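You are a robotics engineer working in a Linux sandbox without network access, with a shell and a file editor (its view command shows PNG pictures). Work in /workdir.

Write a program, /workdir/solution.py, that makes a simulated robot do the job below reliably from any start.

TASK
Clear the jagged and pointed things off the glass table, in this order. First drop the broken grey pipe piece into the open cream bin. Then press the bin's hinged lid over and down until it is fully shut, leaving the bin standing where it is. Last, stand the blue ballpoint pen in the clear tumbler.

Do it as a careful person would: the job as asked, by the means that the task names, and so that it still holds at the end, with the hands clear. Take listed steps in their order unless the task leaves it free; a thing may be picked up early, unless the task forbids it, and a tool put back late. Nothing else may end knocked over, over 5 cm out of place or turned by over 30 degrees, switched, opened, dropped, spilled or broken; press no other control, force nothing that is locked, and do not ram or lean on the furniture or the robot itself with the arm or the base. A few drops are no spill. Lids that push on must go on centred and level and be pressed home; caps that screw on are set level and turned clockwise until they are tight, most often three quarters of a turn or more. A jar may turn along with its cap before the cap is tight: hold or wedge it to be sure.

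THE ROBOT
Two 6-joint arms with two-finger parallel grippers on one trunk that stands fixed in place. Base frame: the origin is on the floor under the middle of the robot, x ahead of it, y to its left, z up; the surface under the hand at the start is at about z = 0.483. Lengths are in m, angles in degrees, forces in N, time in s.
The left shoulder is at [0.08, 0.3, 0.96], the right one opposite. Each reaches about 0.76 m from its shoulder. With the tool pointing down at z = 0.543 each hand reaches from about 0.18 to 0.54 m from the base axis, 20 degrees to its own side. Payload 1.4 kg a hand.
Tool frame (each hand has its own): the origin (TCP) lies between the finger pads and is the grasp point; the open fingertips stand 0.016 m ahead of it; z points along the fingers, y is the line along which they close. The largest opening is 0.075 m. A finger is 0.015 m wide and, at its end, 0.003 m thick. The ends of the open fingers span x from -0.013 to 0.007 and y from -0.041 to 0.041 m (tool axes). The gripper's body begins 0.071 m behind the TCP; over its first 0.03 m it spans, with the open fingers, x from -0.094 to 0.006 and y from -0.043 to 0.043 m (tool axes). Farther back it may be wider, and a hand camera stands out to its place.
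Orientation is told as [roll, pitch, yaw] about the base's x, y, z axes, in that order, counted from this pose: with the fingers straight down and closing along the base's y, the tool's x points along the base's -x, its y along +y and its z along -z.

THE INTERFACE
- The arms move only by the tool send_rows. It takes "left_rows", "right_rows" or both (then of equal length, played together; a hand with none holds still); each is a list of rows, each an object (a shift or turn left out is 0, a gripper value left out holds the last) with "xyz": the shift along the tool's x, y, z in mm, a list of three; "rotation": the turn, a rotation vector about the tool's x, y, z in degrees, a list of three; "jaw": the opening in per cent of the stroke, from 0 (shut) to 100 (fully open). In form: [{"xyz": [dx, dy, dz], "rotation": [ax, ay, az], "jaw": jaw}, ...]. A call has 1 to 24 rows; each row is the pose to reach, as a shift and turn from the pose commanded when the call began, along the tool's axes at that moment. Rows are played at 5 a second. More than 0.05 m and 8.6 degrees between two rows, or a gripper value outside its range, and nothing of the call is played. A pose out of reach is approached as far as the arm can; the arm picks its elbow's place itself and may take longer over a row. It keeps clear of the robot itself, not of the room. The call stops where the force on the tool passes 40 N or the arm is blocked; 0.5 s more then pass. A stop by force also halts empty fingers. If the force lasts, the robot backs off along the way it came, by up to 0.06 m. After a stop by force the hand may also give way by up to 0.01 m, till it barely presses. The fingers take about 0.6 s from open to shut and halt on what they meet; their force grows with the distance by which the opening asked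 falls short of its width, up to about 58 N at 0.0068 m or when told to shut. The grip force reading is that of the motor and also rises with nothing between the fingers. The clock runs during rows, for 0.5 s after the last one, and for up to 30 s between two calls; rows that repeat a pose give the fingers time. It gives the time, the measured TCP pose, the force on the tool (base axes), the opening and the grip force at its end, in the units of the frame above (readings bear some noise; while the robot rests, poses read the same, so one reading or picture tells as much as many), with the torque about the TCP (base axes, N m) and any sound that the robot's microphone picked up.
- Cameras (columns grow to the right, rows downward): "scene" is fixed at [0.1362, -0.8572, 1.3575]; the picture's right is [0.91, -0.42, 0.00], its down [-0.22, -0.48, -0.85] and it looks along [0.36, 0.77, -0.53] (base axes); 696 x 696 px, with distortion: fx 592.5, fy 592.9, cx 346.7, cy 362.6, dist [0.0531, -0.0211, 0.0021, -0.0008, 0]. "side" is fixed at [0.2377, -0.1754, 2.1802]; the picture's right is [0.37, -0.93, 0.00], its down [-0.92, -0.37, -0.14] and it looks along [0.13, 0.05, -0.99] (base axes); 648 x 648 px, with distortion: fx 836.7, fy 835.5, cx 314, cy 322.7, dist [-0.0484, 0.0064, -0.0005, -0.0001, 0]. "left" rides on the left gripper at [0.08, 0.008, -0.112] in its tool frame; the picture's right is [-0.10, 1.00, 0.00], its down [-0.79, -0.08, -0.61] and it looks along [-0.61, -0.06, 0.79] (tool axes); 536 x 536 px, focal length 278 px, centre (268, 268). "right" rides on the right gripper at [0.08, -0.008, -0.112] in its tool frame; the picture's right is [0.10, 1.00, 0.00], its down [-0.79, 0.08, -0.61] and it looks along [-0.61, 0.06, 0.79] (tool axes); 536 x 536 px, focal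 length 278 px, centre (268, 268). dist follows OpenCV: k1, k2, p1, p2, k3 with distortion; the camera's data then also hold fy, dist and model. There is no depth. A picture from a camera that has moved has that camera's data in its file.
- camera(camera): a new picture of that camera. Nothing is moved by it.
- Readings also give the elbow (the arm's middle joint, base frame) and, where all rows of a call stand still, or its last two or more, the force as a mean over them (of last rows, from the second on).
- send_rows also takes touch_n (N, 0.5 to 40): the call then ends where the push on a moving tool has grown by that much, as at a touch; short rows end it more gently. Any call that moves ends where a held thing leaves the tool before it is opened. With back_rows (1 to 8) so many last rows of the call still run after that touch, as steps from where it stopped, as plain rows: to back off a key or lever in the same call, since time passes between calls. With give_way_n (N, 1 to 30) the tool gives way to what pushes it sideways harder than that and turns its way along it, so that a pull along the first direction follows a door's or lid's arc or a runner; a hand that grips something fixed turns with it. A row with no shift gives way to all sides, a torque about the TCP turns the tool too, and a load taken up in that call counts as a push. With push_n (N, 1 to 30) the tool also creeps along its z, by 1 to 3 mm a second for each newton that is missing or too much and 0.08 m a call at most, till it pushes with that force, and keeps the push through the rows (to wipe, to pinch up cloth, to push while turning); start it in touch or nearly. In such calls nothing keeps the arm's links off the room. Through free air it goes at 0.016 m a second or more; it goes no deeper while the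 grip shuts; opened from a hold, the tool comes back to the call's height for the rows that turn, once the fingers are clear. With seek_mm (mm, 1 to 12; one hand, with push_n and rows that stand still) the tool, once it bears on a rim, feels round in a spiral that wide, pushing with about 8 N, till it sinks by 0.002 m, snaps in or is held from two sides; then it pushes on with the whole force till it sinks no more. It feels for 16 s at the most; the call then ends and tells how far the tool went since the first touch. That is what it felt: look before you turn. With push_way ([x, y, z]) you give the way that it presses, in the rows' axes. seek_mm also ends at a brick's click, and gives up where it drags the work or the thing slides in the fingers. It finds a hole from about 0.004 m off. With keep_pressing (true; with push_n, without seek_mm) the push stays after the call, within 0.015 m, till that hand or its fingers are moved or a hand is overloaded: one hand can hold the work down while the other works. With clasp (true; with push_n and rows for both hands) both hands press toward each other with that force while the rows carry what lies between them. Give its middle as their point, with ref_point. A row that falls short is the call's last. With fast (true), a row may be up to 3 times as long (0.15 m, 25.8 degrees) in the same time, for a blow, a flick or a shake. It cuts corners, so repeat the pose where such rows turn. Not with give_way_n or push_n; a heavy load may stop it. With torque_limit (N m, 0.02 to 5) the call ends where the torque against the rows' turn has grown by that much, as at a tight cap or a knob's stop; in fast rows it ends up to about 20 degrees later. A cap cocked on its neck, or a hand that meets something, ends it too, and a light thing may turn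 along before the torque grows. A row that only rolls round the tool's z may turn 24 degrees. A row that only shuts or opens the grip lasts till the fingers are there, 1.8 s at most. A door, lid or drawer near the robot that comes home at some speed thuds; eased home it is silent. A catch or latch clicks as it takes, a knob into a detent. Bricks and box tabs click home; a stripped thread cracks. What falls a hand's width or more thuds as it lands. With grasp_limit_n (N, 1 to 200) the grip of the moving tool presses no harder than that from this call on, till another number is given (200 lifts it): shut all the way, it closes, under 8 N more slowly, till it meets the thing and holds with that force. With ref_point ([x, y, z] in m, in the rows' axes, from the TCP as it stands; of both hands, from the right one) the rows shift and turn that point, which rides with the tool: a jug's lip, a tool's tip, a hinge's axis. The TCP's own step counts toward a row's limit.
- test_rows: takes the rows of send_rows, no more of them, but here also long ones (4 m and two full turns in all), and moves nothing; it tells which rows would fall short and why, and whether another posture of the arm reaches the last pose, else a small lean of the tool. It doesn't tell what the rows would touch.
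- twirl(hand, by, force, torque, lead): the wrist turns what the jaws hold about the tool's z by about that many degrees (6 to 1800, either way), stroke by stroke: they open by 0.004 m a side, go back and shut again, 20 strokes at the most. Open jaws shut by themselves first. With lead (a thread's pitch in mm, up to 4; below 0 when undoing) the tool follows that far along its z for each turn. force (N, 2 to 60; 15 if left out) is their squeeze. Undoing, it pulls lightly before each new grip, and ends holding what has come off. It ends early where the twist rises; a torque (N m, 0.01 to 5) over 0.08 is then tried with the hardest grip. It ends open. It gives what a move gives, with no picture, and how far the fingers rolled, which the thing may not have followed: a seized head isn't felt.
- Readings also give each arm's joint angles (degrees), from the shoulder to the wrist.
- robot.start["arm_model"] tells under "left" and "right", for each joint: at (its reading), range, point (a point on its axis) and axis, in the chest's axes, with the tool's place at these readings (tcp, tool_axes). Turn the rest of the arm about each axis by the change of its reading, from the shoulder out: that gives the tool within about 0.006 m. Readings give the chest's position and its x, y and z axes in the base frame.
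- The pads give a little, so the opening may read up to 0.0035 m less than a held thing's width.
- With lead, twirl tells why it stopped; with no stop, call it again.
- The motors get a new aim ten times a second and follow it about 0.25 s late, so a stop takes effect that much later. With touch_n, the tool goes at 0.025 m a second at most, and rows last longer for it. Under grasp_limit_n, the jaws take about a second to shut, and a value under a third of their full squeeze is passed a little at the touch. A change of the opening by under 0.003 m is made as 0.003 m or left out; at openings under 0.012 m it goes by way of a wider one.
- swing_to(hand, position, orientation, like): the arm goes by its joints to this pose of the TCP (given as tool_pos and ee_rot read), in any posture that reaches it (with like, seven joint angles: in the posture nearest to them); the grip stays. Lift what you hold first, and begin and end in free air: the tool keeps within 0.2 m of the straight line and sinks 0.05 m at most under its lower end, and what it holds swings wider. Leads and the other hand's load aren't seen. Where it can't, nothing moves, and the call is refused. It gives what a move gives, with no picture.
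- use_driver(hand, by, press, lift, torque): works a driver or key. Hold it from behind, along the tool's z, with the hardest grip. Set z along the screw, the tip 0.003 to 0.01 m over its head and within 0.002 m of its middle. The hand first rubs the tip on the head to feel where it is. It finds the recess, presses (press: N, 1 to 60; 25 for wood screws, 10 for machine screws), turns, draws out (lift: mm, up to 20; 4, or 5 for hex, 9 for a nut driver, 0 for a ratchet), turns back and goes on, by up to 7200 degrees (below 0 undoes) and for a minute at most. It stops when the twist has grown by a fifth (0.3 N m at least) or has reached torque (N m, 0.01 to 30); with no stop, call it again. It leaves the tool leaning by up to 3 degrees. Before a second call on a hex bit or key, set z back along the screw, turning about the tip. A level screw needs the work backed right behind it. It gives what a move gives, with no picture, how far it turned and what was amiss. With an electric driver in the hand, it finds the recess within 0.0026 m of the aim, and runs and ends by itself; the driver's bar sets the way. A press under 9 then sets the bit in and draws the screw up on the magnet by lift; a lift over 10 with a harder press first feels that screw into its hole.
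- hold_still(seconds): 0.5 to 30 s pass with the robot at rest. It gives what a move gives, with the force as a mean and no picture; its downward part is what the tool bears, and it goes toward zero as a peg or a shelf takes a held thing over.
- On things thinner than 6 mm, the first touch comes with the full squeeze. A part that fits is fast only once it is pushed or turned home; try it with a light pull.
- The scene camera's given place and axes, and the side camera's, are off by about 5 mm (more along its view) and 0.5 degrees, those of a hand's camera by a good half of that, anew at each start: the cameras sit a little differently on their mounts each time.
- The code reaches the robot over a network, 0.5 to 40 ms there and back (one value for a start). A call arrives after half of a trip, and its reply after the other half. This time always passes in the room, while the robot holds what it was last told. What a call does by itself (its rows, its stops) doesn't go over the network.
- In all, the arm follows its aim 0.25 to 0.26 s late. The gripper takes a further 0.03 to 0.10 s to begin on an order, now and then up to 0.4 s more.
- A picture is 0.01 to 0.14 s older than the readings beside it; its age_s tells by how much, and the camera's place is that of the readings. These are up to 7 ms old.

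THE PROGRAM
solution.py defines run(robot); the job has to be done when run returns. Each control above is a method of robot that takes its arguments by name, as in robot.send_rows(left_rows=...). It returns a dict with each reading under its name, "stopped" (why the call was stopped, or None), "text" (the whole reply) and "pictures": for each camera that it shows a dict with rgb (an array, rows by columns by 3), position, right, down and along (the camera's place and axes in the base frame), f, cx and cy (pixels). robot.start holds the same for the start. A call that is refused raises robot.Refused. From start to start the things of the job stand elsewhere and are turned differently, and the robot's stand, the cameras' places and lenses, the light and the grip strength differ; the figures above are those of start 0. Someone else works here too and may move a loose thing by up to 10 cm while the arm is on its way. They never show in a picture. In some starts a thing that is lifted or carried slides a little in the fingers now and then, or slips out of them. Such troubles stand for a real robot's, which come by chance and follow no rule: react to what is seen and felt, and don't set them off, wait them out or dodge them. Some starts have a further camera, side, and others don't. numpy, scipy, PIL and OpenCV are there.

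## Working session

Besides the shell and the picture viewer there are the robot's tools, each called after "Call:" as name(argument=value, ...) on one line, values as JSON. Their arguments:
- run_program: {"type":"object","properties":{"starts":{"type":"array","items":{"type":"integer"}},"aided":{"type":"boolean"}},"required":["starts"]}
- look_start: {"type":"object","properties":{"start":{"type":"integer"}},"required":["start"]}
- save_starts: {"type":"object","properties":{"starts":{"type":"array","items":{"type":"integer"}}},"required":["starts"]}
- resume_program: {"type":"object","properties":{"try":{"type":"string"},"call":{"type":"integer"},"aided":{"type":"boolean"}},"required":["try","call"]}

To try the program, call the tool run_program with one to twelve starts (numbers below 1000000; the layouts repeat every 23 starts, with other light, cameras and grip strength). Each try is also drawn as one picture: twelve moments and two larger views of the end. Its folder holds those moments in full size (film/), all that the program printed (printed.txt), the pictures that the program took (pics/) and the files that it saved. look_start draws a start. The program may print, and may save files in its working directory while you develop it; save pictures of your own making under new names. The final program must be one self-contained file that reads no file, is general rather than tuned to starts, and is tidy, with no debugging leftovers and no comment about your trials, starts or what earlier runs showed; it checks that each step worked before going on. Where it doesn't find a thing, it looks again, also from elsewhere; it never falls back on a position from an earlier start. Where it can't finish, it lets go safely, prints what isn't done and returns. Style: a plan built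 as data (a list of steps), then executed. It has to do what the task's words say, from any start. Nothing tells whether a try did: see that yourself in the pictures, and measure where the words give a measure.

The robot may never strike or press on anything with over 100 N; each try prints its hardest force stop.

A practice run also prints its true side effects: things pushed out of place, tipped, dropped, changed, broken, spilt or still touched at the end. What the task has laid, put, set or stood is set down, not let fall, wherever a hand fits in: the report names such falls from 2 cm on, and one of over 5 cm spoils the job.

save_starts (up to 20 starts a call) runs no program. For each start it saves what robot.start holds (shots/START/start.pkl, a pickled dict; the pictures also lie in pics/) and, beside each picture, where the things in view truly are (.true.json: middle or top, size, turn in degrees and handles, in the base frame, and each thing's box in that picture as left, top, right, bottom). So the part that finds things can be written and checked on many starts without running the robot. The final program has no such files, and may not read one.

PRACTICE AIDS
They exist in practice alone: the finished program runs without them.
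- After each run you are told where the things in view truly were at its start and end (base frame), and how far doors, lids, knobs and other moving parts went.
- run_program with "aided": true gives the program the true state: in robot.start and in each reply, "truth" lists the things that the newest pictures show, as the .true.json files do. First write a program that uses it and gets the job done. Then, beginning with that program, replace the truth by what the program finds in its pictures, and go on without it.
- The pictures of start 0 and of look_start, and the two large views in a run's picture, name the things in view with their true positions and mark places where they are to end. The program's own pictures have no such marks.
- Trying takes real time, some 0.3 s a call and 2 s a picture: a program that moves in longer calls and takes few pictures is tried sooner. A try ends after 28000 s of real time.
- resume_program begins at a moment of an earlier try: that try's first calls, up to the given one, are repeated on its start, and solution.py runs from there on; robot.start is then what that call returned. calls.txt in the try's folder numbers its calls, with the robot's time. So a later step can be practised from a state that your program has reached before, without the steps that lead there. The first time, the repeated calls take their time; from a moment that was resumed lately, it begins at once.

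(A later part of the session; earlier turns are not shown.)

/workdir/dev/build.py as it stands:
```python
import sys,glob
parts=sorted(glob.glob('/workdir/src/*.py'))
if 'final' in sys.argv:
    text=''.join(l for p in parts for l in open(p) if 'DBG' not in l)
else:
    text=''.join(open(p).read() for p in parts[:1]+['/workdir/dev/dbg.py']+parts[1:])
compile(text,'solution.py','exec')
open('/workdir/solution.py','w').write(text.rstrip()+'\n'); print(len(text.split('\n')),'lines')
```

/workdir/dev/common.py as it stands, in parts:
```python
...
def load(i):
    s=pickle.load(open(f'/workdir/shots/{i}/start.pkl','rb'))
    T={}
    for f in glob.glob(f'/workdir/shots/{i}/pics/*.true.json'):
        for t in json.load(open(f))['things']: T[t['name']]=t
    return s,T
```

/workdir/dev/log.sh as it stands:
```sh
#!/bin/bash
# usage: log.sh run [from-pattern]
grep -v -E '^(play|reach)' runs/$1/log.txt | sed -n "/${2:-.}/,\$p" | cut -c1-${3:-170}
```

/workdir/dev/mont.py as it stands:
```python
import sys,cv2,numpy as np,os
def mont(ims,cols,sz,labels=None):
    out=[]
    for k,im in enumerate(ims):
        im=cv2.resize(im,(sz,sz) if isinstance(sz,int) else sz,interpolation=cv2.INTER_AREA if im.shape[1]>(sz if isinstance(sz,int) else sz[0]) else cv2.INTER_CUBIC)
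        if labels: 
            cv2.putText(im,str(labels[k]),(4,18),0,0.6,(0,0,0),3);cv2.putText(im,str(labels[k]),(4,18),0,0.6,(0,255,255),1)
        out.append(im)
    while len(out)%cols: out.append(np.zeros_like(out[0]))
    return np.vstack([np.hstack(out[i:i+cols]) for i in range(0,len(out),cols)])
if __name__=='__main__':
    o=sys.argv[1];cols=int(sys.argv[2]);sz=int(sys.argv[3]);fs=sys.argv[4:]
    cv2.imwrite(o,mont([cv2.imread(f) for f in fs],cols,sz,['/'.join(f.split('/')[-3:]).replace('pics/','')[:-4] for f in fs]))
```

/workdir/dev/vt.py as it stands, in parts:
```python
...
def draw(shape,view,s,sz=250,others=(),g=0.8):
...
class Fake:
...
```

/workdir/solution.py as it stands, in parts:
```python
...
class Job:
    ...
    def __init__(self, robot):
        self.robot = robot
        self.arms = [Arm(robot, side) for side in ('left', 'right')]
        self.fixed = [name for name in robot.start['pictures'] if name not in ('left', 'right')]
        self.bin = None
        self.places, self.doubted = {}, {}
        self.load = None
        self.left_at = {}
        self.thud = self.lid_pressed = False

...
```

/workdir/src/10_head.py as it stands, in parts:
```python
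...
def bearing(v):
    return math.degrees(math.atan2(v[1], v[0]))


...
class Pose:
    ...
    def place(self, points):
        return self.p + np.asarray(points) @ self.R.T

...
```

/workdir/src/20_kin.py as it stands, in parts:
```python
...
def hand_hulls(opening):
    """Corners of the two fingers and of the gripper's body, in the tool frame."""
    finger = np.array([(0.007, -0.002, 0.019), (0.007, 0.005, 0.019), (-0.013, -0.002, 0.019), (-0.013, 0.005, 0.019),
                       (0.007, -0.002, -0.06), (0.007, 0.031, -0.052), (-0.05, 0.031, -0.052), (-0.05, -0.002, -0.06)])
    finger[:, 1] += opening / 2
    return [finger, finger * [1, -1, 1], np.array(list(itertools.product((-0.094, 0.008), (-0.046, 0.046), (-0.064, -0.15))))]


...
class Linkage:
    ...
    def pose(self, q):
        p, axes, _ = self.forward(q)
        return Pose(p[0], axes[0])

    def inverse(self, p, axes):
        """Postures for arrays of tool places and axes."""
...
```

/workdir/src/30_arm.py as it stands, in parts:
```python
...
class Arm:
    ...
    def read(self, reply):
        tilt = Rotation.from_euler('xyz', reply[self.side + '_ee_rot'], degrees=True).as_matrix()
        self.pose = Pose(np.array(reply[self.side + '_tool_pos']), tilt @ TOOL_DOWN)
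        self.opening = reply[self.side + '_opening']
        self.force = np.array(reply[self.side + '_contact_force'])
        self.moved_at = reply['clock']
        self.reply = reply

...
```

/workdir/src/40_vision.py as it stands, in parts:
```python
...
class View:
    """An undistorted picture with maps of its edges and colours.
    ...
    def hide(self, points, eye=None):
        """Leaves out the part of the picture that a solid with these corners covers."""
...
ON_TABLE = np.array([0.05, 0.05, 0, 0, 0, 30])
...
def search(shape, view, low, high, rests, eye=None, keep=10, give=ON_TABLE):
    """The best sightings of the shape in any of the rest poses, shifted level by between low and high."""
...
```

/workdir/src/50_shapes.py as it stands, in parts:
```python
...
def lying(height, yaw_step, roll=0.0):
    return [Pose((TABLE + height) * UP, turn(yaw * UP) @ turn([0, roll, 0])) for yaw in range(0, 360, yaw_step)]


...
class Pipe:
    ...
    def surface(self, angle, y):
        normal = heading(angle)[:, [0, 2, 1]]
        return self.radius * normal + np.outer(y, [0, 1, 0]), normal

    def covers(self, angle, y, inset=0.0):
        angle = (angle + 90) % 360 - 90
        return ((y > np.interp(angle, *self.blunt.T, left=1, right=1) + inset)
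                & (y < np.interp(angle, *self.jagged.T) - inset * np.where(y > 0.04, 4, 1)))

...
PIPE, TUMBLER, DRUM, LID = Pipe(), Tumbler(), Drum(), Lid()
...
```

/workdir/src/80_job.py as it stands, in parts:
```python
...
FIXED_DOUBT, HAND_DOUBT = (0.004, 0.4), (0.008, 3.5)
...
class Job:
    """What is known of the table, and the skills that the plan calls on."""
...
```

```bash
cd /workdir && python dev/build.py && sed -i "s/if name not in ('left', 'right')\]/if name not in ('left', 'right', 'side')]/" solution.py && grep -n "'side')" solution.py
```

```text
1750 lines
1284:        self.fixed = [name for name in robot.start['pictures'] if name not in ('left', 'right', 'side')]
```

Call:
run_program(starts=[0,1,2,3,4,5,6,7], aided=true)

```text
start 0: the program ran to its end; ended at 283 s after 111 calls; force stops 0; side effects: none; picture: runs/020_start0/film.png
truly, at the start (base frame, m): broken pipe piece middle [0.272, -0.232, 0.51], turned -170.0 degrees; pedal bin lid middle [0.578, -0.12, 0.957], turned to 94.0 degrees (shut 0.0, open 94.0); ballpoint pen middle [0.472, 0.025, 0.488], turned -113.0 degrees; tumbler top [0.372, 0.001, 0.495], turned 95.0 degrees; pedal bin middle [0.541, -0.263, 0.656], turned -14.0 degrees; mobile phone middle [0.564, 0.383, 0.584], turned 160.0 degrees; pedal middle [0.504, -0.408, 0.522], turned to -0.0 degrees (shut 0.0, open 6.0)
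truly, at the end (base frame, m): broken pipe piece middle [0.571, -0.294, 0.569], turned 180.0 degrees; pedal bin lid middle [0.541, -0.264, 0.846], turned to -0.0 degrees (shut 0.0, open 94.0); ballpoint pen middle [0.373, -0.011, 0.551], turned 108.0 degrees; tumbler top [0.372, 0.001, 0.495], turned 95.0 degrees; mobile phone middle [0.564, 0.383, 0.584], turned 160.0 degrees
truly, parts that move: pedal bin lid turns from 0 (shut) to 94 (open) degrees: 94 at the start, -0 to 94 on the way, -0 at the end; pedal turns from 0 (shut) to 6 (open) degrees: -0 at the start, -0 to -0 on the way, -0 at the end
take_pipe: the pipe piece is no longer where it was seen
The job is done.

start 1: the program ran to its end; ended at 186 s after 87 calls; force stops 0; side effects: none; picture: runs/020_start1/film.png
truly, at the start (base frame, m): broken pipe piece middle [0.314, -0.198, 0.51], turned 172.0 degrees; bin top [0.55, -0.23, 0.507], turned 180.0 degrees; pedal bin lid middle [0.55, -0.378, 0.957], turned to 94.0 degrees (shut 0.0, open 94.0); ballpoint pen middle [0.311, 0.13, 0.488], turned 172.0 degrees; tumbler top [0.259, 0.038, 0.495], turned 138.0 degrees; mobile phone middle [0.564, 0.383, 0.584], turned 160.0 degrees; pedal bin middle [0.55, -0.23, 0.656], turned 180.0 degrees
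truly, at the end (base frame, m): broken pipe piece middle [0.494, -0.177, 0.535], turned -64.0 degrees; bin top [0.55, -0.23, 0.507], turned 180.0 degrees; pedal bin lid middle [0.55, -0.229, 0.846], turned to -0.0 degrees (shut 0.0, open 94.0); ballpoint pen middle [0.257, 0.027, 0.551], turned 74.0 degrees; tumbler top [0.259, 0.038, 0.495], turned 138.0 degrees
truly, parts that move: pedal bin lid turns from 0 (shut) to 94 (open) degrees: 94 at the start, -0 to 94 on the way, -0 at the end; pedal turns from 0 (shut) to 6 (open) degrees: -0 at the start, -0 to -0 on the way, -0 at the end
The job is done.

start 2: the program ran to its end; ended at 203 s after 89 calls; force stops 0; side effects: none; picture: runs/020_start2/film.png
truly, at the start (base frame, m): broken pipe piece middle [0.305, -0.275, 0.51], turned 132.0 degrees; pedal bin lid middle [0.531, -0.389, 0.957], turned to 94.0 degrees (shut 0.0, open 94.0); ballpoint pen middle [0.452, 0.112, 0.488], turned 96.0 degrees; tumbler top [0.248, 0.113, 0.495], turned 108.0 degrees; mobile phone middle [0.564, 0.383, 0.584], turned 160.0 degrees; pedal bin middle [0.542, -0.241, 0.656], turned 176.0 degrees; tumbler middle [0.248, 0.113, 0.529], turned 108.0 degrees
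truly, at the end (base frame, m): broken pipe piece middle [0.467, -0.267, 0.536], turned 0.0 degrees; pedal bin lid middle [0.542, -0.24, 0.846], turned to -0.0 degrees (shut 0.0, open 94.0); ballpoint pen middle [0.244, 0.103, 0.551], turned 80.0 degrees; tumbler top [0.248, 0.113, 0.495], turned 108.0 degrees; plastic bag middle [0.184, 0.52, 0.412]
truly, parts that move: pedal bin lid turns from 0 (shut) to 94 (open) degrees: 94 at the start, -0 to 94 on the way, -0 at the end; pedal turns from 0 (shut) to 6 (open) degrees: -0 at the start, -0 to -0 on the way, -0 at the end
take_pipe: no hand can get at the pipe piece
The job is done.

start 3: the program ran to its end; ended at 211 s after 96 calls; force stops 0; side effects: none; picture: runs/020_start3/film.png
truly, at the start (base frame, m): broken pipe piece middle [0.25, -0.162, 0.51], turned 98.0 degrees; bin top [0.55, -0.23, 0.507], turned 180.0 degrees; pedal bin lid middle [0.55, -0.378, 0.957], turned to 94.0 degrees (shut 0.0, open 94.0); ballpoint pen middle [0.406, 0.035, 0.488], turned 59.0 degrees; tumbler top [0.279, -0.003, 0.495], turned -18.0 degrees; mobile phone middle [0.564, 0.383, 0.584], turned 160.0 degrees; pedal bin middle [0.55, -0.23, 0.656], turned 180.0 degrees
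truly, at the end (base frame, m): broken pipe piece middle [0.576, -0.235, 0.534], turned 173.0 degrees; bin top [0.55, -0.23, 0.507], turned -180.0 degrees; pedal bin lid middle [0.55, -0.229, 0.846], turned to -0.0 degrees (shut 0.0, open 94.0); ballpoint pen middle [0.275, -0.024, 0.558], turned -112.0 degrees; tumbler top [0.279, -0.003, 0.495], turned -18.0 degrees; plastic bag middle [0.184, 0.52, 0.412]
truly, parts that move: pedal bin lid turns from 0 (shut) to 94 (open) degrees: 94 at the start, -0 to 94 on the way, -0 at the end; pedal turns from 0 (shut) to 6 (open) degrees: -0 at the start, -0 to -0 on the way, -0 at the end
take_pen: the pen is no longer where it was seen
The job is done.

start 4: the program ran to its end; ended at 198 s after 89 calls; force stops 0; side effects: none; picture: runs/020_start4/film.png
truly, at the start (base frame, m): broken pipe piece middle [0.31, -0.15, 0.51], turned -73.0 degrees; bin top [0.572, -0.251, 0.507], turned -178.0 degrees; pedal bin lid middle [0.577, -0.399, 0.957], turned to 94.0 degrees (shut 0.0, open 94.0); ballpoint pen middle [0.392, 0.004, 0.488], turned -47.0 degrees; tumbler top [0.285, 0.132, 0.495], turned 3.0 degrees; mobile phone middle [0.564, 0.383, 0.584], turned 160.0 degrees; pedal bin middle [0.572, -0.251, 0.656], turned -178.0 degrees; tumbler middle [0.285, 0.132, 0.529], turned 3.0 degrees; pedal middle [0.567, -0.101, 0.522], turned to -0.0 degrees (shut 0.0, open 6.0)
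truly, at the end (base frame, m): broken pipe piece middle [0.642, -0.276, 0.535], turned 139.0 degrees; bin top [0.572, -0.251, 0.507], turned -178.0 degrees; pedal bin lid middle [0.572, -0.25, 0.846], turned to -0.0 degrees (shut 0.0, open 94.0); ballpoint pen middle [0.277, 0.154, 0.559], turned 109.0 degrees; tumbler top [0.285, 0.132, 0.495], turned 3.0 degrees; mobile phone middle [0.564, 0.383, 0.584], turned 160.0 degrees
truly, parts that move: pedal bin lid turns from 0 (shut) to 94 (open) degrees: 94 at the start, -0 to 94 on the way, -0 at the end; pedal turns from 0 (shut) to 6 (open) degrees: -0 at the start, -0 to -0 on the way, -0 at the end
The job is done.

start 5: the program ran to its end; ended at 189 s after 86 calls; force stops 0; side effects: none; picture: runs/020_start5/film.png
truly, at the start (base frame, m): broken pipe piece middle [0.261, -0.163, 0.51], turned 105.0 degrees; bin top [0.55, -0.28, 0.507], turned 180.0 degrees; pedal bin lid middle [0.55, -0.428, 0.957], turned to 94.0 degrees (shut 0.0, open 94.0); ballpoint pen middle [0.408, -0.016, 0.488], turned -114.0 degrees; tumbler top [0.291, 0.007, 0.495], turned 124.0 degrees; mobile phone middle [0.564, 0.333, 0.584], turned 160.0 degrees; pedal bin middle [0.55, -0.28, 0.656], turned 180.0 degrees; pedal middle [0.55, -0.13, 0.522], turned to -0.0 degrees (shut 0.0, open 6.0)
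truly, at the end (base frame, m): broken pipe piece middle [0.584, -0.238, 0.569], turned -168.0 degrees; bin top [0.55, -0.28, 0.507], turned 180.0 degrees; pedal bin lid middle [0.55, -0.279, 0.846], turned to -0.0 degrees (shut 0.0, open 94.0); ballpoint pen middle [0.29, -0.005, 0.552], turned 63.0 degrees; tumbler top [0.291, 0.007, 0.495], turned 125.0 degrees
truly, parts that move: pedal bin lid turns from 0 (shut) to 94 (open) degrees: 94 at the start, -0 to 94 on the way, -0 at the end; pedal turns from 0 (shut) to 6 (open) degrees: -0 at the start, -0 to -0 on the way, -0 at the end
The job is done.

start 6: the program ran to its end; ended at 237 s after 114 calls; force stops 0; side effects: none; picture: runs/020_start6/film.png
truly, at the start (base frame, m): broken pipe piece middle [0.277, -0.217, 0.51], turned 77.0 degrees; pedal bin lid middle [0.55, -0.428, 0.957], turned to 94.0 degrees (shut 0.0, open 94.0); ballpoint pen middle [0.405, -0.03, 0.488], turned -177.0 degrees; tumbler top [0.28, 0.057, 0.495], turned -141.0 degrees; mobile phone middle [0.564, 0.333, 0.584], turned 160.0 degrees; pedal bin middle [0.55, -0.28, 0.656], turned 180.0 degrees; phone side key middle [0.587, 0.293, 0.584], slid to -0.0 (shut 0.0, open 0.001); pedal middle [0.55, -0.13, 0.522], turned to -0.0 degrees (shut 0.0, open 6.0)
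truly, at the end (base frame, m): broken pipe piece middle [0.529, -0.305, 0.534], turned 125.0 degrees; pedal bin lid middle [0.55, -0.279, 0.846], turned to -0.0 degrees (shut 0.0, open 94.0); ballpoint pen middle [0.278, 0.079, 0.559], turned 87.0 degrees; tumbler top [0.28, 0.057, 0.495], turned -141.0 degrees
truly, parts that move: pedal bin lid turns from 0 (shut) to 94 (open) degrees: 94 at the start, -0 to 94 on the way, -0 at the end; phone side key slides from 0 (shut) to 1 (open) mm: -0 at the start, -0 to -0 on the way, -0 at the end; pedal turns from 0 (shut) to 6 (open) degrees: -0 at the start, -0 to -0 on the way, -0 at the end
take_pen: the pen is not between the fingers
The job is done.

start 7: the program ran to its end; ended at 881 s after 210 calls; force stops 0; side effects: none; picture: runs/020_start7/film.png
truly, at the start (base frame, m): broken pipe piece middle [0.313, -0.26, 0.51], turned 143.0 degrees; pedal bin lid middle [0.569, -0.108, 0.957], turned to 94.0 degrees (shut 0.0, open 94.0); ballpoint pen middle [0.432, 0.144, 0.488], turned -169.0 degrees; tumbler top [0.351, -0.002, 0.495], turned 68.0 degrees; mobile phone middle [0.564, 0.383, 0.584], turned 160.0 degrees; pedal bin middle [0.559, -0.255, 0.656], turned -4.0 degrees; pedal middle [0.549, -0.405, 0.522], turned to -0.0 degrees (shut 0.0, open 6.0)
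truly, at the end (base frame, m): broken pipe piece middle [0.276, -0.105, 0.512], turned 10.0 degrees; pedal bin lid middle [0.569, -0.108, 0.957], turned to 94.0 degrees (shut 0.0, open 94.0); ballpoint pen middle [0.432, 0.144, 0.488], turned -169.0 degrees; tumbler top [0.351, -0.002, 0.495], turned 68.0 degrees
truly, parts that move: pedal bin lid turns from 0 (shut) to 94 (open) degrees: 94 at the start, 94 to 94 on the way, 94 at the end; pedal turns from 0 (shut) to 6 (open) degrees: -0 at the start, -0 to -0 on the way, -0 at the end
take_pipe: the pipe piece is no longer where it was seen
drop_pipe: the right arm stopped: stopped in row 9 (right hand): the held thing left the tool; the commanded pose is now the measured one
take_pipe: the pipe piece could not be found
take_pipe: the pipe piece could not be found
take_pipe: the pipe piece could not be found
take_pipe: the pipe piece could not be found
take_pipe: the pipe piece could not be found
Not done: drop the pipe piece in the bin; shut the bin's lid; stand the pen in the tumbler.
```

```bash
cd /workdir && dev/log.sh 020_start7 . 170 | head -50; echo; dev/log.sh 020_start0 . 170 | head -32; echo;  dev/log.sh 020_start2 . 170 | head -16; ls runs/020_start7/pics | grep png | head -30 | tr '\n' ' '
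```

```text
===== take_pipe
bin [ 0.559 -0.257  0.483] 268.0 0.3184 ERR [   0.   -2. -173.] yaw -0/-4 tilt 0
find tumbler [ 0.349 -0.011  0.483] ERR [ -2.  -9. -12.] yaw -0/68 tilt None
find pipe piece [ 0.335 -0.228  0.504] ERR [-1.  2. -6.] yaw 143/143 tilt 0
best 0.0511 no hand can get at the pipe piece
grasp right [0.004 0.01  0.011] 0.075 [ 0.273 -0.206 -0.94 ] [[ 28.835  81.986 100.328 -10.78  -18.186 -25.499]]
close pipe piece [-0.076 -0.197 -0.204 -0.222]
TROUBLE take_pipe the pipe piece is no longer where it was seen
===== recover
===== pipe_is_in_bin
===== take_pipe
bin [ 0.556 -0.258  0.483] 264.0 0.617 ERR [  -3.   -3. -173.] yaw 0/-4 tilt 0
find tumbler None None
find pipe piece None None
bin [ 0.556 -0.259  0.483] 264.0 0.6116 ERR [  -3.   -4. -173.] yaw 0/-4 tilt 0
find tumbler None None
find pipe piece None None
best 0.0648 no hand can look there
find tumbler [0.35  0.007 0.483] ERR [ -1.   9. -46.] yaw -0/68 tilt 0
find pipe piece [ 0.339 -0.154  0.504] ERR [-0.  8. -6.] yaw 142/143 tilt 0
best 0.0592 no hand can get at the pipe piece
grasp right [0.    0.001 0.003] 0.075 [ 0.26   0.333 -0.906] [[ 24.991  82.291 103.034 -27.889  11.059 -24.779]]
close pipe piece [ 0.74   0.722 -0.058 -0.137]
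  moved [ 0.842 -4.8    0.   ] bias [0.457 5.41  2.167] [ 1.131 -1.571  0.08 ] ERR [ 1.  3. -6.] yaw 142/143 tilt 0
close pipe piece [ 0.678  0.678  0.671 -0.146]
  moved [ 1.563 -0.864  0.   ] bias [0.353 2.25  2.111] [ 1.552 -1.865  0.084] ERR [ 2.  7. -6.] yaw 143/143 tilt 0
close pipe piece [0.664 0.662 0.17  0.132]
  moved [ 1.501 -0.916  0.   ] bias [0.693 2.092 2.209] [ 1.526 -2.206  0.085] ERR [ 2.  7. -6.] yaw 143/143 tilt 0
snap right [('broken', [0.316, -0.192, 0.51], 143.0, 0), ('ballpo', [0.432, 0.144, 0.488], -169.0, 7)]
snap right [('broken', [0.313, -0.195, 0.549], 143.0, 2), ('ballpo', [0.432, 0.144, 0.488], -169.0, 7)]
===== drop_pipe
bin [ 0.556 -0.259  0.483] 264.0 0.5761 ERR [  -3.   -4. -173.] yaw -0/-4 tilt 0
best 0.063 the pipe piece cannot be brought over the bin
TROUBLE drop_pipe the right arm stopped: stopped in row 9 (right hand): the held thing left the tool; the commanded pose is now the measured one
===== recover
===== pipe_is_in_bin
===== take_pipe
bin [ 0.556 -0.258  0.483] 268.0 0.6191 ERR [  -3.   -3. -173.] yaw -0/-4 tilt 0
find tumbler None None
find pipe piece None None
bin [ 0.556 -0.259  0.483] 268.0 0.6044 ERR [  -3.   -4. -173.] yaw 0/-4 tilt 0
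find tumbler None None
find pipe piece None None
best 0.0654 no hand can look there
find tumbler [0.357 0.009 0.483] ERR [  6.  11. -46.] yaw -0/68 tilt 0
find pipe piece None None
best 0.0652 no hand can look there
find pipe piece None None
best 0.066 no hand can look there
find pipe piece None None

===== take_pipe
bin [ 0.546 -0.255  0.483] 260.0 0.3164 ERR [   5.    8. -173.] yaw 0/-14 tilt 0
find tumbler [ 0.362 -0.009  0.483] ERR [ -9. -10. -12.] yaw 0/95 tilt None
find pipe piece [ 0.259 -0.187  0.504] ERR [-7.  7. -6.] yaw -170/-170 tilt 0
best 0.0616 no hand can get at the pipe piece
grasp right [0. 0. 0.] 0.075 [ 0.  0. -1.] [[ 39.23   82.566 105.418  -7.984   0.    -60.778]]
close pipe piece [ 0.133 -0.203 -0.232 -0.315]
TROUBLE take_pipe the pipe piece is no longer where it was seen
===== recover
===== pipe_is_in_bin
===== take_pipe
bin [ 0.543 -0.255  0.483] 256.0 0.5721 ERR [   2.    8. -173.] yaw 0/-14 tilt 0
find tumbler None None
find pipe piece None None
bin [ 0.544 -0.255  0.483] 256.0 0.5564 ERR [   3.    8. -173.] yaw -0/-14 tilt 0
find tumbler None None
find pipe piece None None
best 0.0656 no hand can look there
find tumbler [ 0.371 -0.013  0.483] ERR [ -1. -14. -46.] yaw 0/95 tilt 0
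find pipe piece [ 0.348 -0.187  0.504] ERR [-13. -18.  -6.] yaw -175/-170 tilt 0
best 0.0654 no hand can get at the pipe piece
grasp right [0.034 0.057 0.005] 0.04 [ 0.145  0.272 -0.951] [[ -7.968  86.348 104.755 -17.465  16.834  76.791]]
close pipe piece [0.697 0.315 0.263 0.251]
  moved [-6.751 21.755  0.   ] bias [  6.026 -24.674   4.035] [-1.367  0.493 -0.059] ERR [-14.   5.  -6.] yaw -167/-170 tilt 0
close pipe piece [0.808 0.379 0.262 0.132]
  moved [-6.518 19.77   0.   ] bias [  5.536 -23.637   2.982] [-1.514  0.599 -0.081] ERR [-14.   3.  -6.] yaw -167/-170 tilt 0
close pipe piece [0.846 0.421 0.282 0.142]
  moved [-4.863 20.596  0.   ] bias [  3.984 -24.105   2.276] [-1.184  0.506 -0.091] ERR [-12.   4.  -6.] yaw -167/-170 tilt 0
snap right [('broken', [0.364, -0.207, 0.51], -170.0, 0), ('ballpo', [0.472, 0.025, 0.488], -113.0, 7)]
snap right [('broken', [0.361, -0.207, 0.552], -174.0, 59), ('ballpo', [0.472, 0.025, 0.488], -113.0, 7)]
===== drop_pipe
bin [ 0.545 -0.255  0.483] 256.0 0.4422 ERR [   4.    9. -173.] yaw 0/-14 tilt 0

===== take_pipe
bin [ 0.539 -0.248  0.483] 84.0 0.9623 ERR [  -3.   -7. -173.] yaw 0/176 tilt 0
find tumbler [0.243 0.102 0.483] ERR [ -5. -11. -46.] yaw -0/108 tilt 0
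find pipe piece [ 0.329 -0.264  0.504] ERR [ -4. -15.  -6.] yaw 132/132 tilt 0
best -0.0001 no hand can get at the pipe piece
TROUBLE take_pipe no hand can get at the pipe piece
===== recover
===== pipe_is_in_bin
===== take_pipe
bin [ 0.539 -0.249  0.483] 84.0 0.994 ERR [  -3.   -8. -173.] yaw -0/176 tilt 0
find tumbler [0.245 0.105 0.483] ERR [ -3.  -8. -12.] yaw 0/108 tilt None
find pipe piece [ 0.33  -0.263  0.504] ERR [ -3. -13.  -6.] yaw 132/132 tilt 0
best 0.0129 no hand can get at the pipe piece
grasp right [0.005 0.014 0.013] 0.075 [ 0.414 -0.071 -0.908] [[ 18.953  84.47  114.258 -40.815 -11.605 -28.213]]
close pipe piece [0.791 0.789 0.258 0.185]
  moved [ 2.738 21.93   0.   ] bias [ -2.273 -20.801   5.145] [ 0.498 -1.141  0.095] ERR [ 0.  8. -6.] yaw 133/132 tilt 0
000_left.png 000_right.png 000_scene.png 000_side.png 001_scene.png 010_right.png 017_scene.png 018_scene.png 024_left.png 034_right.png 037_right.png 039_right.png 042_right.png 046_right.png 047_scene.png 053_scene.png 054_scene.png 059_left.png 068_right.png 077_left.png 081_left.png 086_right.png 092_left.png 095_scene.png 096_scene.png 101_left.png 110_right.png 118_left.png 122_left.png 127_right.png 
```

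```bash
cd /workdir && rm -f dev/m?.jpg; P=runs/020_start7/pics; python dev/mont.py dev/m1.jpg 3 520 $P/001_scene.png $P/053_scene.png $P/059_left.png $P/068_right.png $P/077_left.png $P/086_right.png; grep -n "left the tool" -B3 runs/020_start7/log.txt | cut -c1-260 | head
```

```text
58-===== drop_pipe
59-bin [ 0.556 -0.259  0.483] 264.0 0.5761 ERR [  -3.   -4. -173.] yaw -0/-4 tilt 0
60-best 0.063 the pipe piece cannot be brought over the bin
61:play right 24 p [ 0.307 -0.117  0.601] err [ -64.5  -91.6 -116. ] [ 7.6  5.  -6.7] F [-0.9 -1.4  0.6] o 0.0 stopped in row 9 (right hand): the held thing left the tool; the commanded pose is now the measured one (['heard: thud', 'stopped in row 9 (right han
62:TROUBLE drop_pipe the right arm stopped: stopped in row 9 (right hand): the held thing left the tool; the commanded pose is now the measured one
```

View /workdir/dev/m1.jpg

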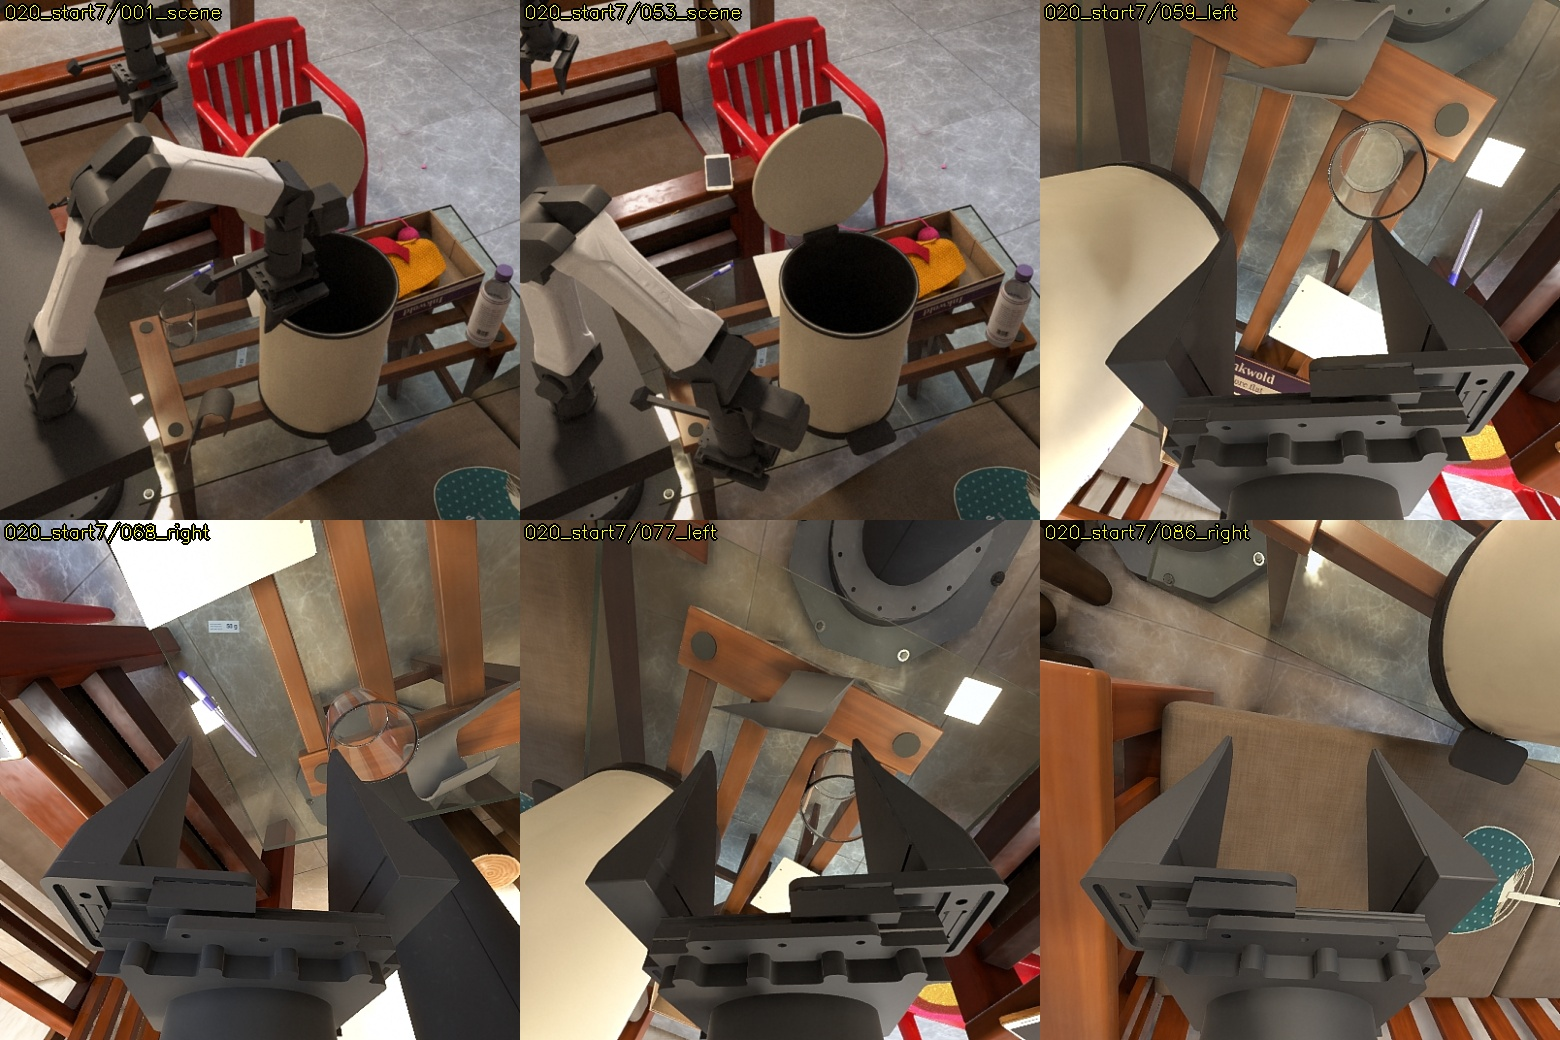

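```bash
cd /workdir && ls runs/020_start7/pics | grep 077; grep -h "snap" runs/*/log.txt | grep -o "('broken', \[[^]]*\], [-0-9.]*, [0-9]*)" | awk '{print}' | python -c "
import sys,re,collections
c=collections.Counter()
for l in sys.stdin:
    _,p,y,t=eval(l)
    if p[2]<0.53 and t>5: c[(p[2],t)]+=1
print(c)"; grep -h "find pipe" runs/*/log.txt | grep -o "tilt [0-9]*" | sort | uniq -c
cat > dev/t_up.py <<'E'
exec(open('/workdir/dev/vt.py').read()); exec(open('/workdir/src/80_job.py').read())
def pic(path):
    d=json.load(open(path+'.json')); d['rgb']=cv2.imread(path+'.png')[...,::-1]; return d
s,T=load(7); job=Job(Fake(s)); ims=[]
for n in ('059_left','077_left','068_right'):
    v=View(pic('runs/020_start7/pics/'+n),HAND_DOUBT); a=job.arms[n.endswith('right')]
    for c in hand_hulls(0.075): v.hide((v.eye@a.mount.inverse()).place(c))
    for roll in (110,125,140,154,170,185,200):
        f=search(PIPE,v,(0.2,-0.16),(0.35,0.0),lying(PIPE.radius,9,roll),give=ON_TABLE)
        print(n,roll,[(round(x.score,2),x.pose.p.round(3),round(bearing(x.pose.R[:,1]))) for x in f[:2]])
        if roll in (125,154,185): ims.append(draw(PIPE,v,f[0],330))
cv2.imwrite('dev/m1.jpg',np.vstack([np.hstack(ims[i:i+3]) for i in (0,3,6)]))
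E
python dev/t_up.py
```

```text
077_left.json
077_left.png
Counter({(0.511, 153): 2})
     42 tilt 0
      4 tilt 153
059_left 110 [(np.float64(0.17), array([ 0.26 , -0.027,  0.517]), -74), (np.float64(0.11), array([ 0.261, -0.026,  0.517]), -76)]
059_left 125 [(np.float64(0.56), array([ 0.236, -0.074,  0.517]), -82), (np.float64(0.52), array([ 0.242, -0.077,  0.517]), -81)]
059_left 140 [(np.float64(0.67), array([ 0.306, -0.06 ,  0.517]), -82), (np.float64(0.61), array([ 0.306, -0.061,  0.517]), -82)]
059_left 154 [(np.float64(0.28), array([ 0.321, -0.023,  0.517]), -82), (np.float64(0.23), array([ 0.345, -0.051,  0.517]), -85)]
059_left 170 [(np.float64(0.1), array([ 0.347, -0.165,  0.517]), 95), (np.float64(0.09), array([ 0.205, -0.002,  0.517]), -145)]
059_left 185 [(np.float64(0.15), array([ 0.317, -0.164,  0.517]), 91), (np.float64(0.08), array([0.2  , 0.   , 0.517]), -150)]
059_left 200 [(np.float64(0.07), array([ 0.301, -0.145,  0.517]), 87), (np.float64(0.03), array([ 0.208, -0.067,  0.517]), -156)]
077_left 110 [(np.float64(0.41), array([ 0.293, -0.052,  0.517]), -75), (np.float64(0.41), array([ 0.285, -0.049,  0.517]), -75)]
077_left 125 [(np.float64(0.6), array([ 0.245, -0.075,  0.517]), -80), (np.float64(0.21), array([ 0.193, -0.063,  0.517]), 93)]
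077_left 140 [(np.float64(0.61), array([ 0.312, -0.064,  0.517]), -81), (np.float64(0.61), array([ 0.312, -0.062,  0.517]), -80)]
077_left 154 [(np.float64(0.14), array([ 0.281, -0.023,  0.517]), -85), (np.float64(0.04), array([ 0.365, -0.169,  0.517]), 95)]
077_left 170 [(np.float64(0.06), array([ 0.341, -0.174,  0.517]), 88), (np.float64(0.05), array([ 0.305, -0.01 ,  0.517]), -88)]
077_left 185 [(np.float64(0.01), array([ 0.242, -0.059,  0.517]), -82), (np.float64(-0.04), array([ 0.246, -0.029,  0.517]), 72)]
077_left 200 [(np.float64(0.1), array([ 0.302, -0.163,  0.517]), 82), (np.float64(0.04), array([ 0.298, -0.162,  0.517]), 84)]
068_right 110 [(np.float64(0.26), array([ 0.195, -0.154,  0.517]), 87), (np.float64(0.17), array([ 0.223, -0.113,  0.517]), 110)]
068_right 125 [(np.float64(0.27), array([ 0.194, -0.162,  0.517]), 85), (np.float64(0.27), array([ 0.188, -0.164,  0.517]), 84)]
068_right 140 [(np.float64(0.36), array([ 0.296, -0.057,  0.517]), -81), (np.float64(0.24), array([ 0.221, -0.157,  0.517]), 83)]
068_right 154 [(np.float64(0.2), array([ 0.2  , -0.149,  0.517]), 81), (np.float64(0.19), array([ 0.205, -0.15 ,  0.517]), 82)]
068_right 170 [(np.float64(0.1), array([ 0.238, -0.138,  0.517]), 86), (np.float64(0.1), array([ 0.193, -0.141,  0.517]), 76)]
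068_right 185 [(np.float64(0.12), array([ 0.358, -0.145,  0.517]), 93), (np.float64(0.06), array([ 0.341, -0.142,  0.517]), -7)]
068_right 200 [(np.float64(0.15), array([ 0.354, -0.137,  0.517]), -6), (np.float64(0.05), array([ 0.342, -0.155,  0.517]), 87)]
```

View /workdir/dev/m1.jpg

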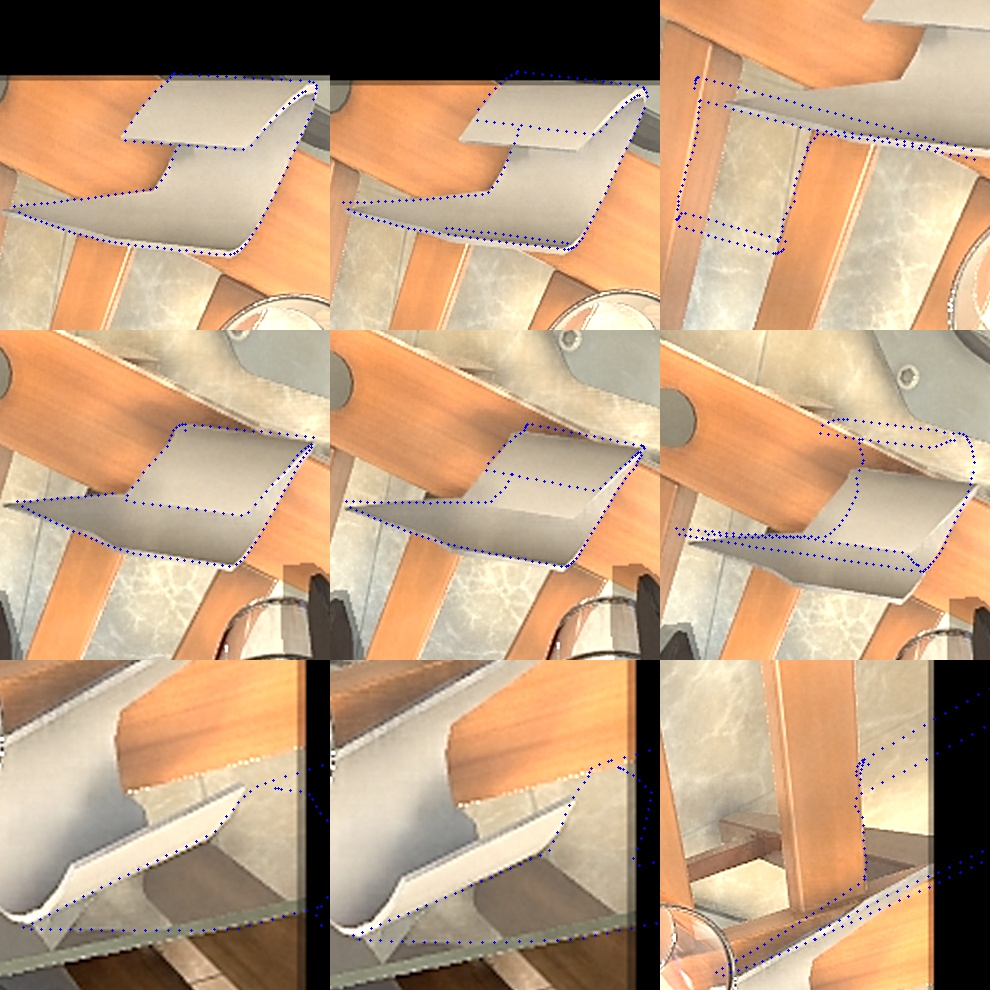

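```bash
cd /workdir && for d in runs/*/; do [ -f $d/log.txt ] && grep -h "snap" $d/log.txt | grep -o "('broken', \[[^]]*\], [-0-9.]*, [0-9]*)" | tail -1; done | python -c "
import sys,re,collections
c=collections.Counter()
for l in sys.stdin:
    _,p,y,t=eval(l)
    c[(t,p[2])]+=1
print(sorted(c.items()))"; grep "broken" runs/020_start7/log.txt | tail -2; python - <<'E'
import json,glob
for f in sorted(glob.glob('/workdir/runs/020_start7/pics/*.json'))[-3:]: print(f, list(json.load(open(f)).keys()))
E
```

```text
[((0, 0.534), 7), ((0, 0.535), 3), ((2, 0.549), 1), ((22, 0.894), 1), ((64, 0.569), 5), ((120, 0.538), 1), ((134, 0.536), 3), ((142, 0.536), 1), ((153, 0.535), 11), ((173, 0.534), 1), ((177, 0.534), 1)]
snap right [('broken', [0.316, -0.192, 0.51], 143.0, 0), ('ballpo', [0.432, 0.144, 0.488], -169.0, 7)]
snap right [('broken', [0.313, -0.195, 0.549], 143.0, 2), ('ballpo', [0.432, 0.144, 0.488], -169.0, 7)]
/workdir/runs/020_start7/pics/238_left.json ['position', 'right', 'down', 'along', 'f', 'cx', 'cy', 'age_s']
/workdir/runs/020_start7/pics/242_right.json ['position', 'right', 'down', 'along', 'f', 'cx', 'cy', 'age_s']
/workdir/runs/020_start7/pics/248_left.json ['position', 'right', 'down', 'along', 'f', 'cx', 'cy', 'age_s']
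```

```bash
cd /workdir && cat > dev/t_hull.py <<'E'
exec(open('/workdir/dev/vt.py').read())
from scipy.spatial import ConvexHull
pts=np.vstack([PIPE.border,PIPE.border-0.003*PIPE.border_normal,PIPE.skin])
a,y=(g.ravel() for g in np.meshgrid(np.arange(-38,218,1.0),np.arange(-0.045,0.12,0.001))); m=PIPE.covers(a,y)
com=PIPE.surface(a[m],y[m])[0].mean(0); print('com',com, np.degrees(np.arctan2(com[2],com[0])))
H=ConvexHull(pts)
for eq,sx in zip(H.equations,H.simplices):
    n=eq[:3]; h=-(com@n+eq[3]); q=com+h*n; A=np.vstack([pts[sx].T,np.ones(3)]); w=np.linalg.lstsq(A,np.r_[q,1],rcond=None)[0]
    area=np.linalg.norm(np.cross(*(pts[sx][1:]-pts[sx][0])))/2
    if w.min()>-0.15 and area>1e-4: print('up',-n,'tilt',np.degrees(np.arccos(-n[2])).round(),'origin h',round(-eq[3],4),'middle h',round(-(np.array([0,0.038,0.006])@n+eq[3]),4),w.round(2),round(area*1e4,1))
E
python dev/t_hull.py
```

```text
com [0.006 0.011 0.011] 60.70118394697733
up [-0.098  0.886  0.454] tilt 63.0 origin h 0.0229 middle h 0.0593 [0.17 0.64 0.19] 8.2
up [-0.603  0.    -0.798] tilt 143.0 origin h 0.0338 middle h 0.029 [ 0.72 -0.09  0.37] 1.1
up [-0.529 -0.    -0.848] tilt 148.0 origin h 0.0338 middle h 0.0287 [0.6  0.12 0.28] 1.1
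up [-0.328 -0.001 -0.945] tilt 161.0 origin h 0.0338 middle h 0.0281 [-0.12  0.87  0.25] 1.1
up [-0.511  0.001 -0.86 ] tilt 149.0 origin h 0.0338 middle h 0.0286 [0.   0.72 0.27] 1.2
up [ 0. -0.  1.] tilt 0.0 origin h 0.0208 middle h 0.0268 [0.43 0.39 0.19] 13.9
```

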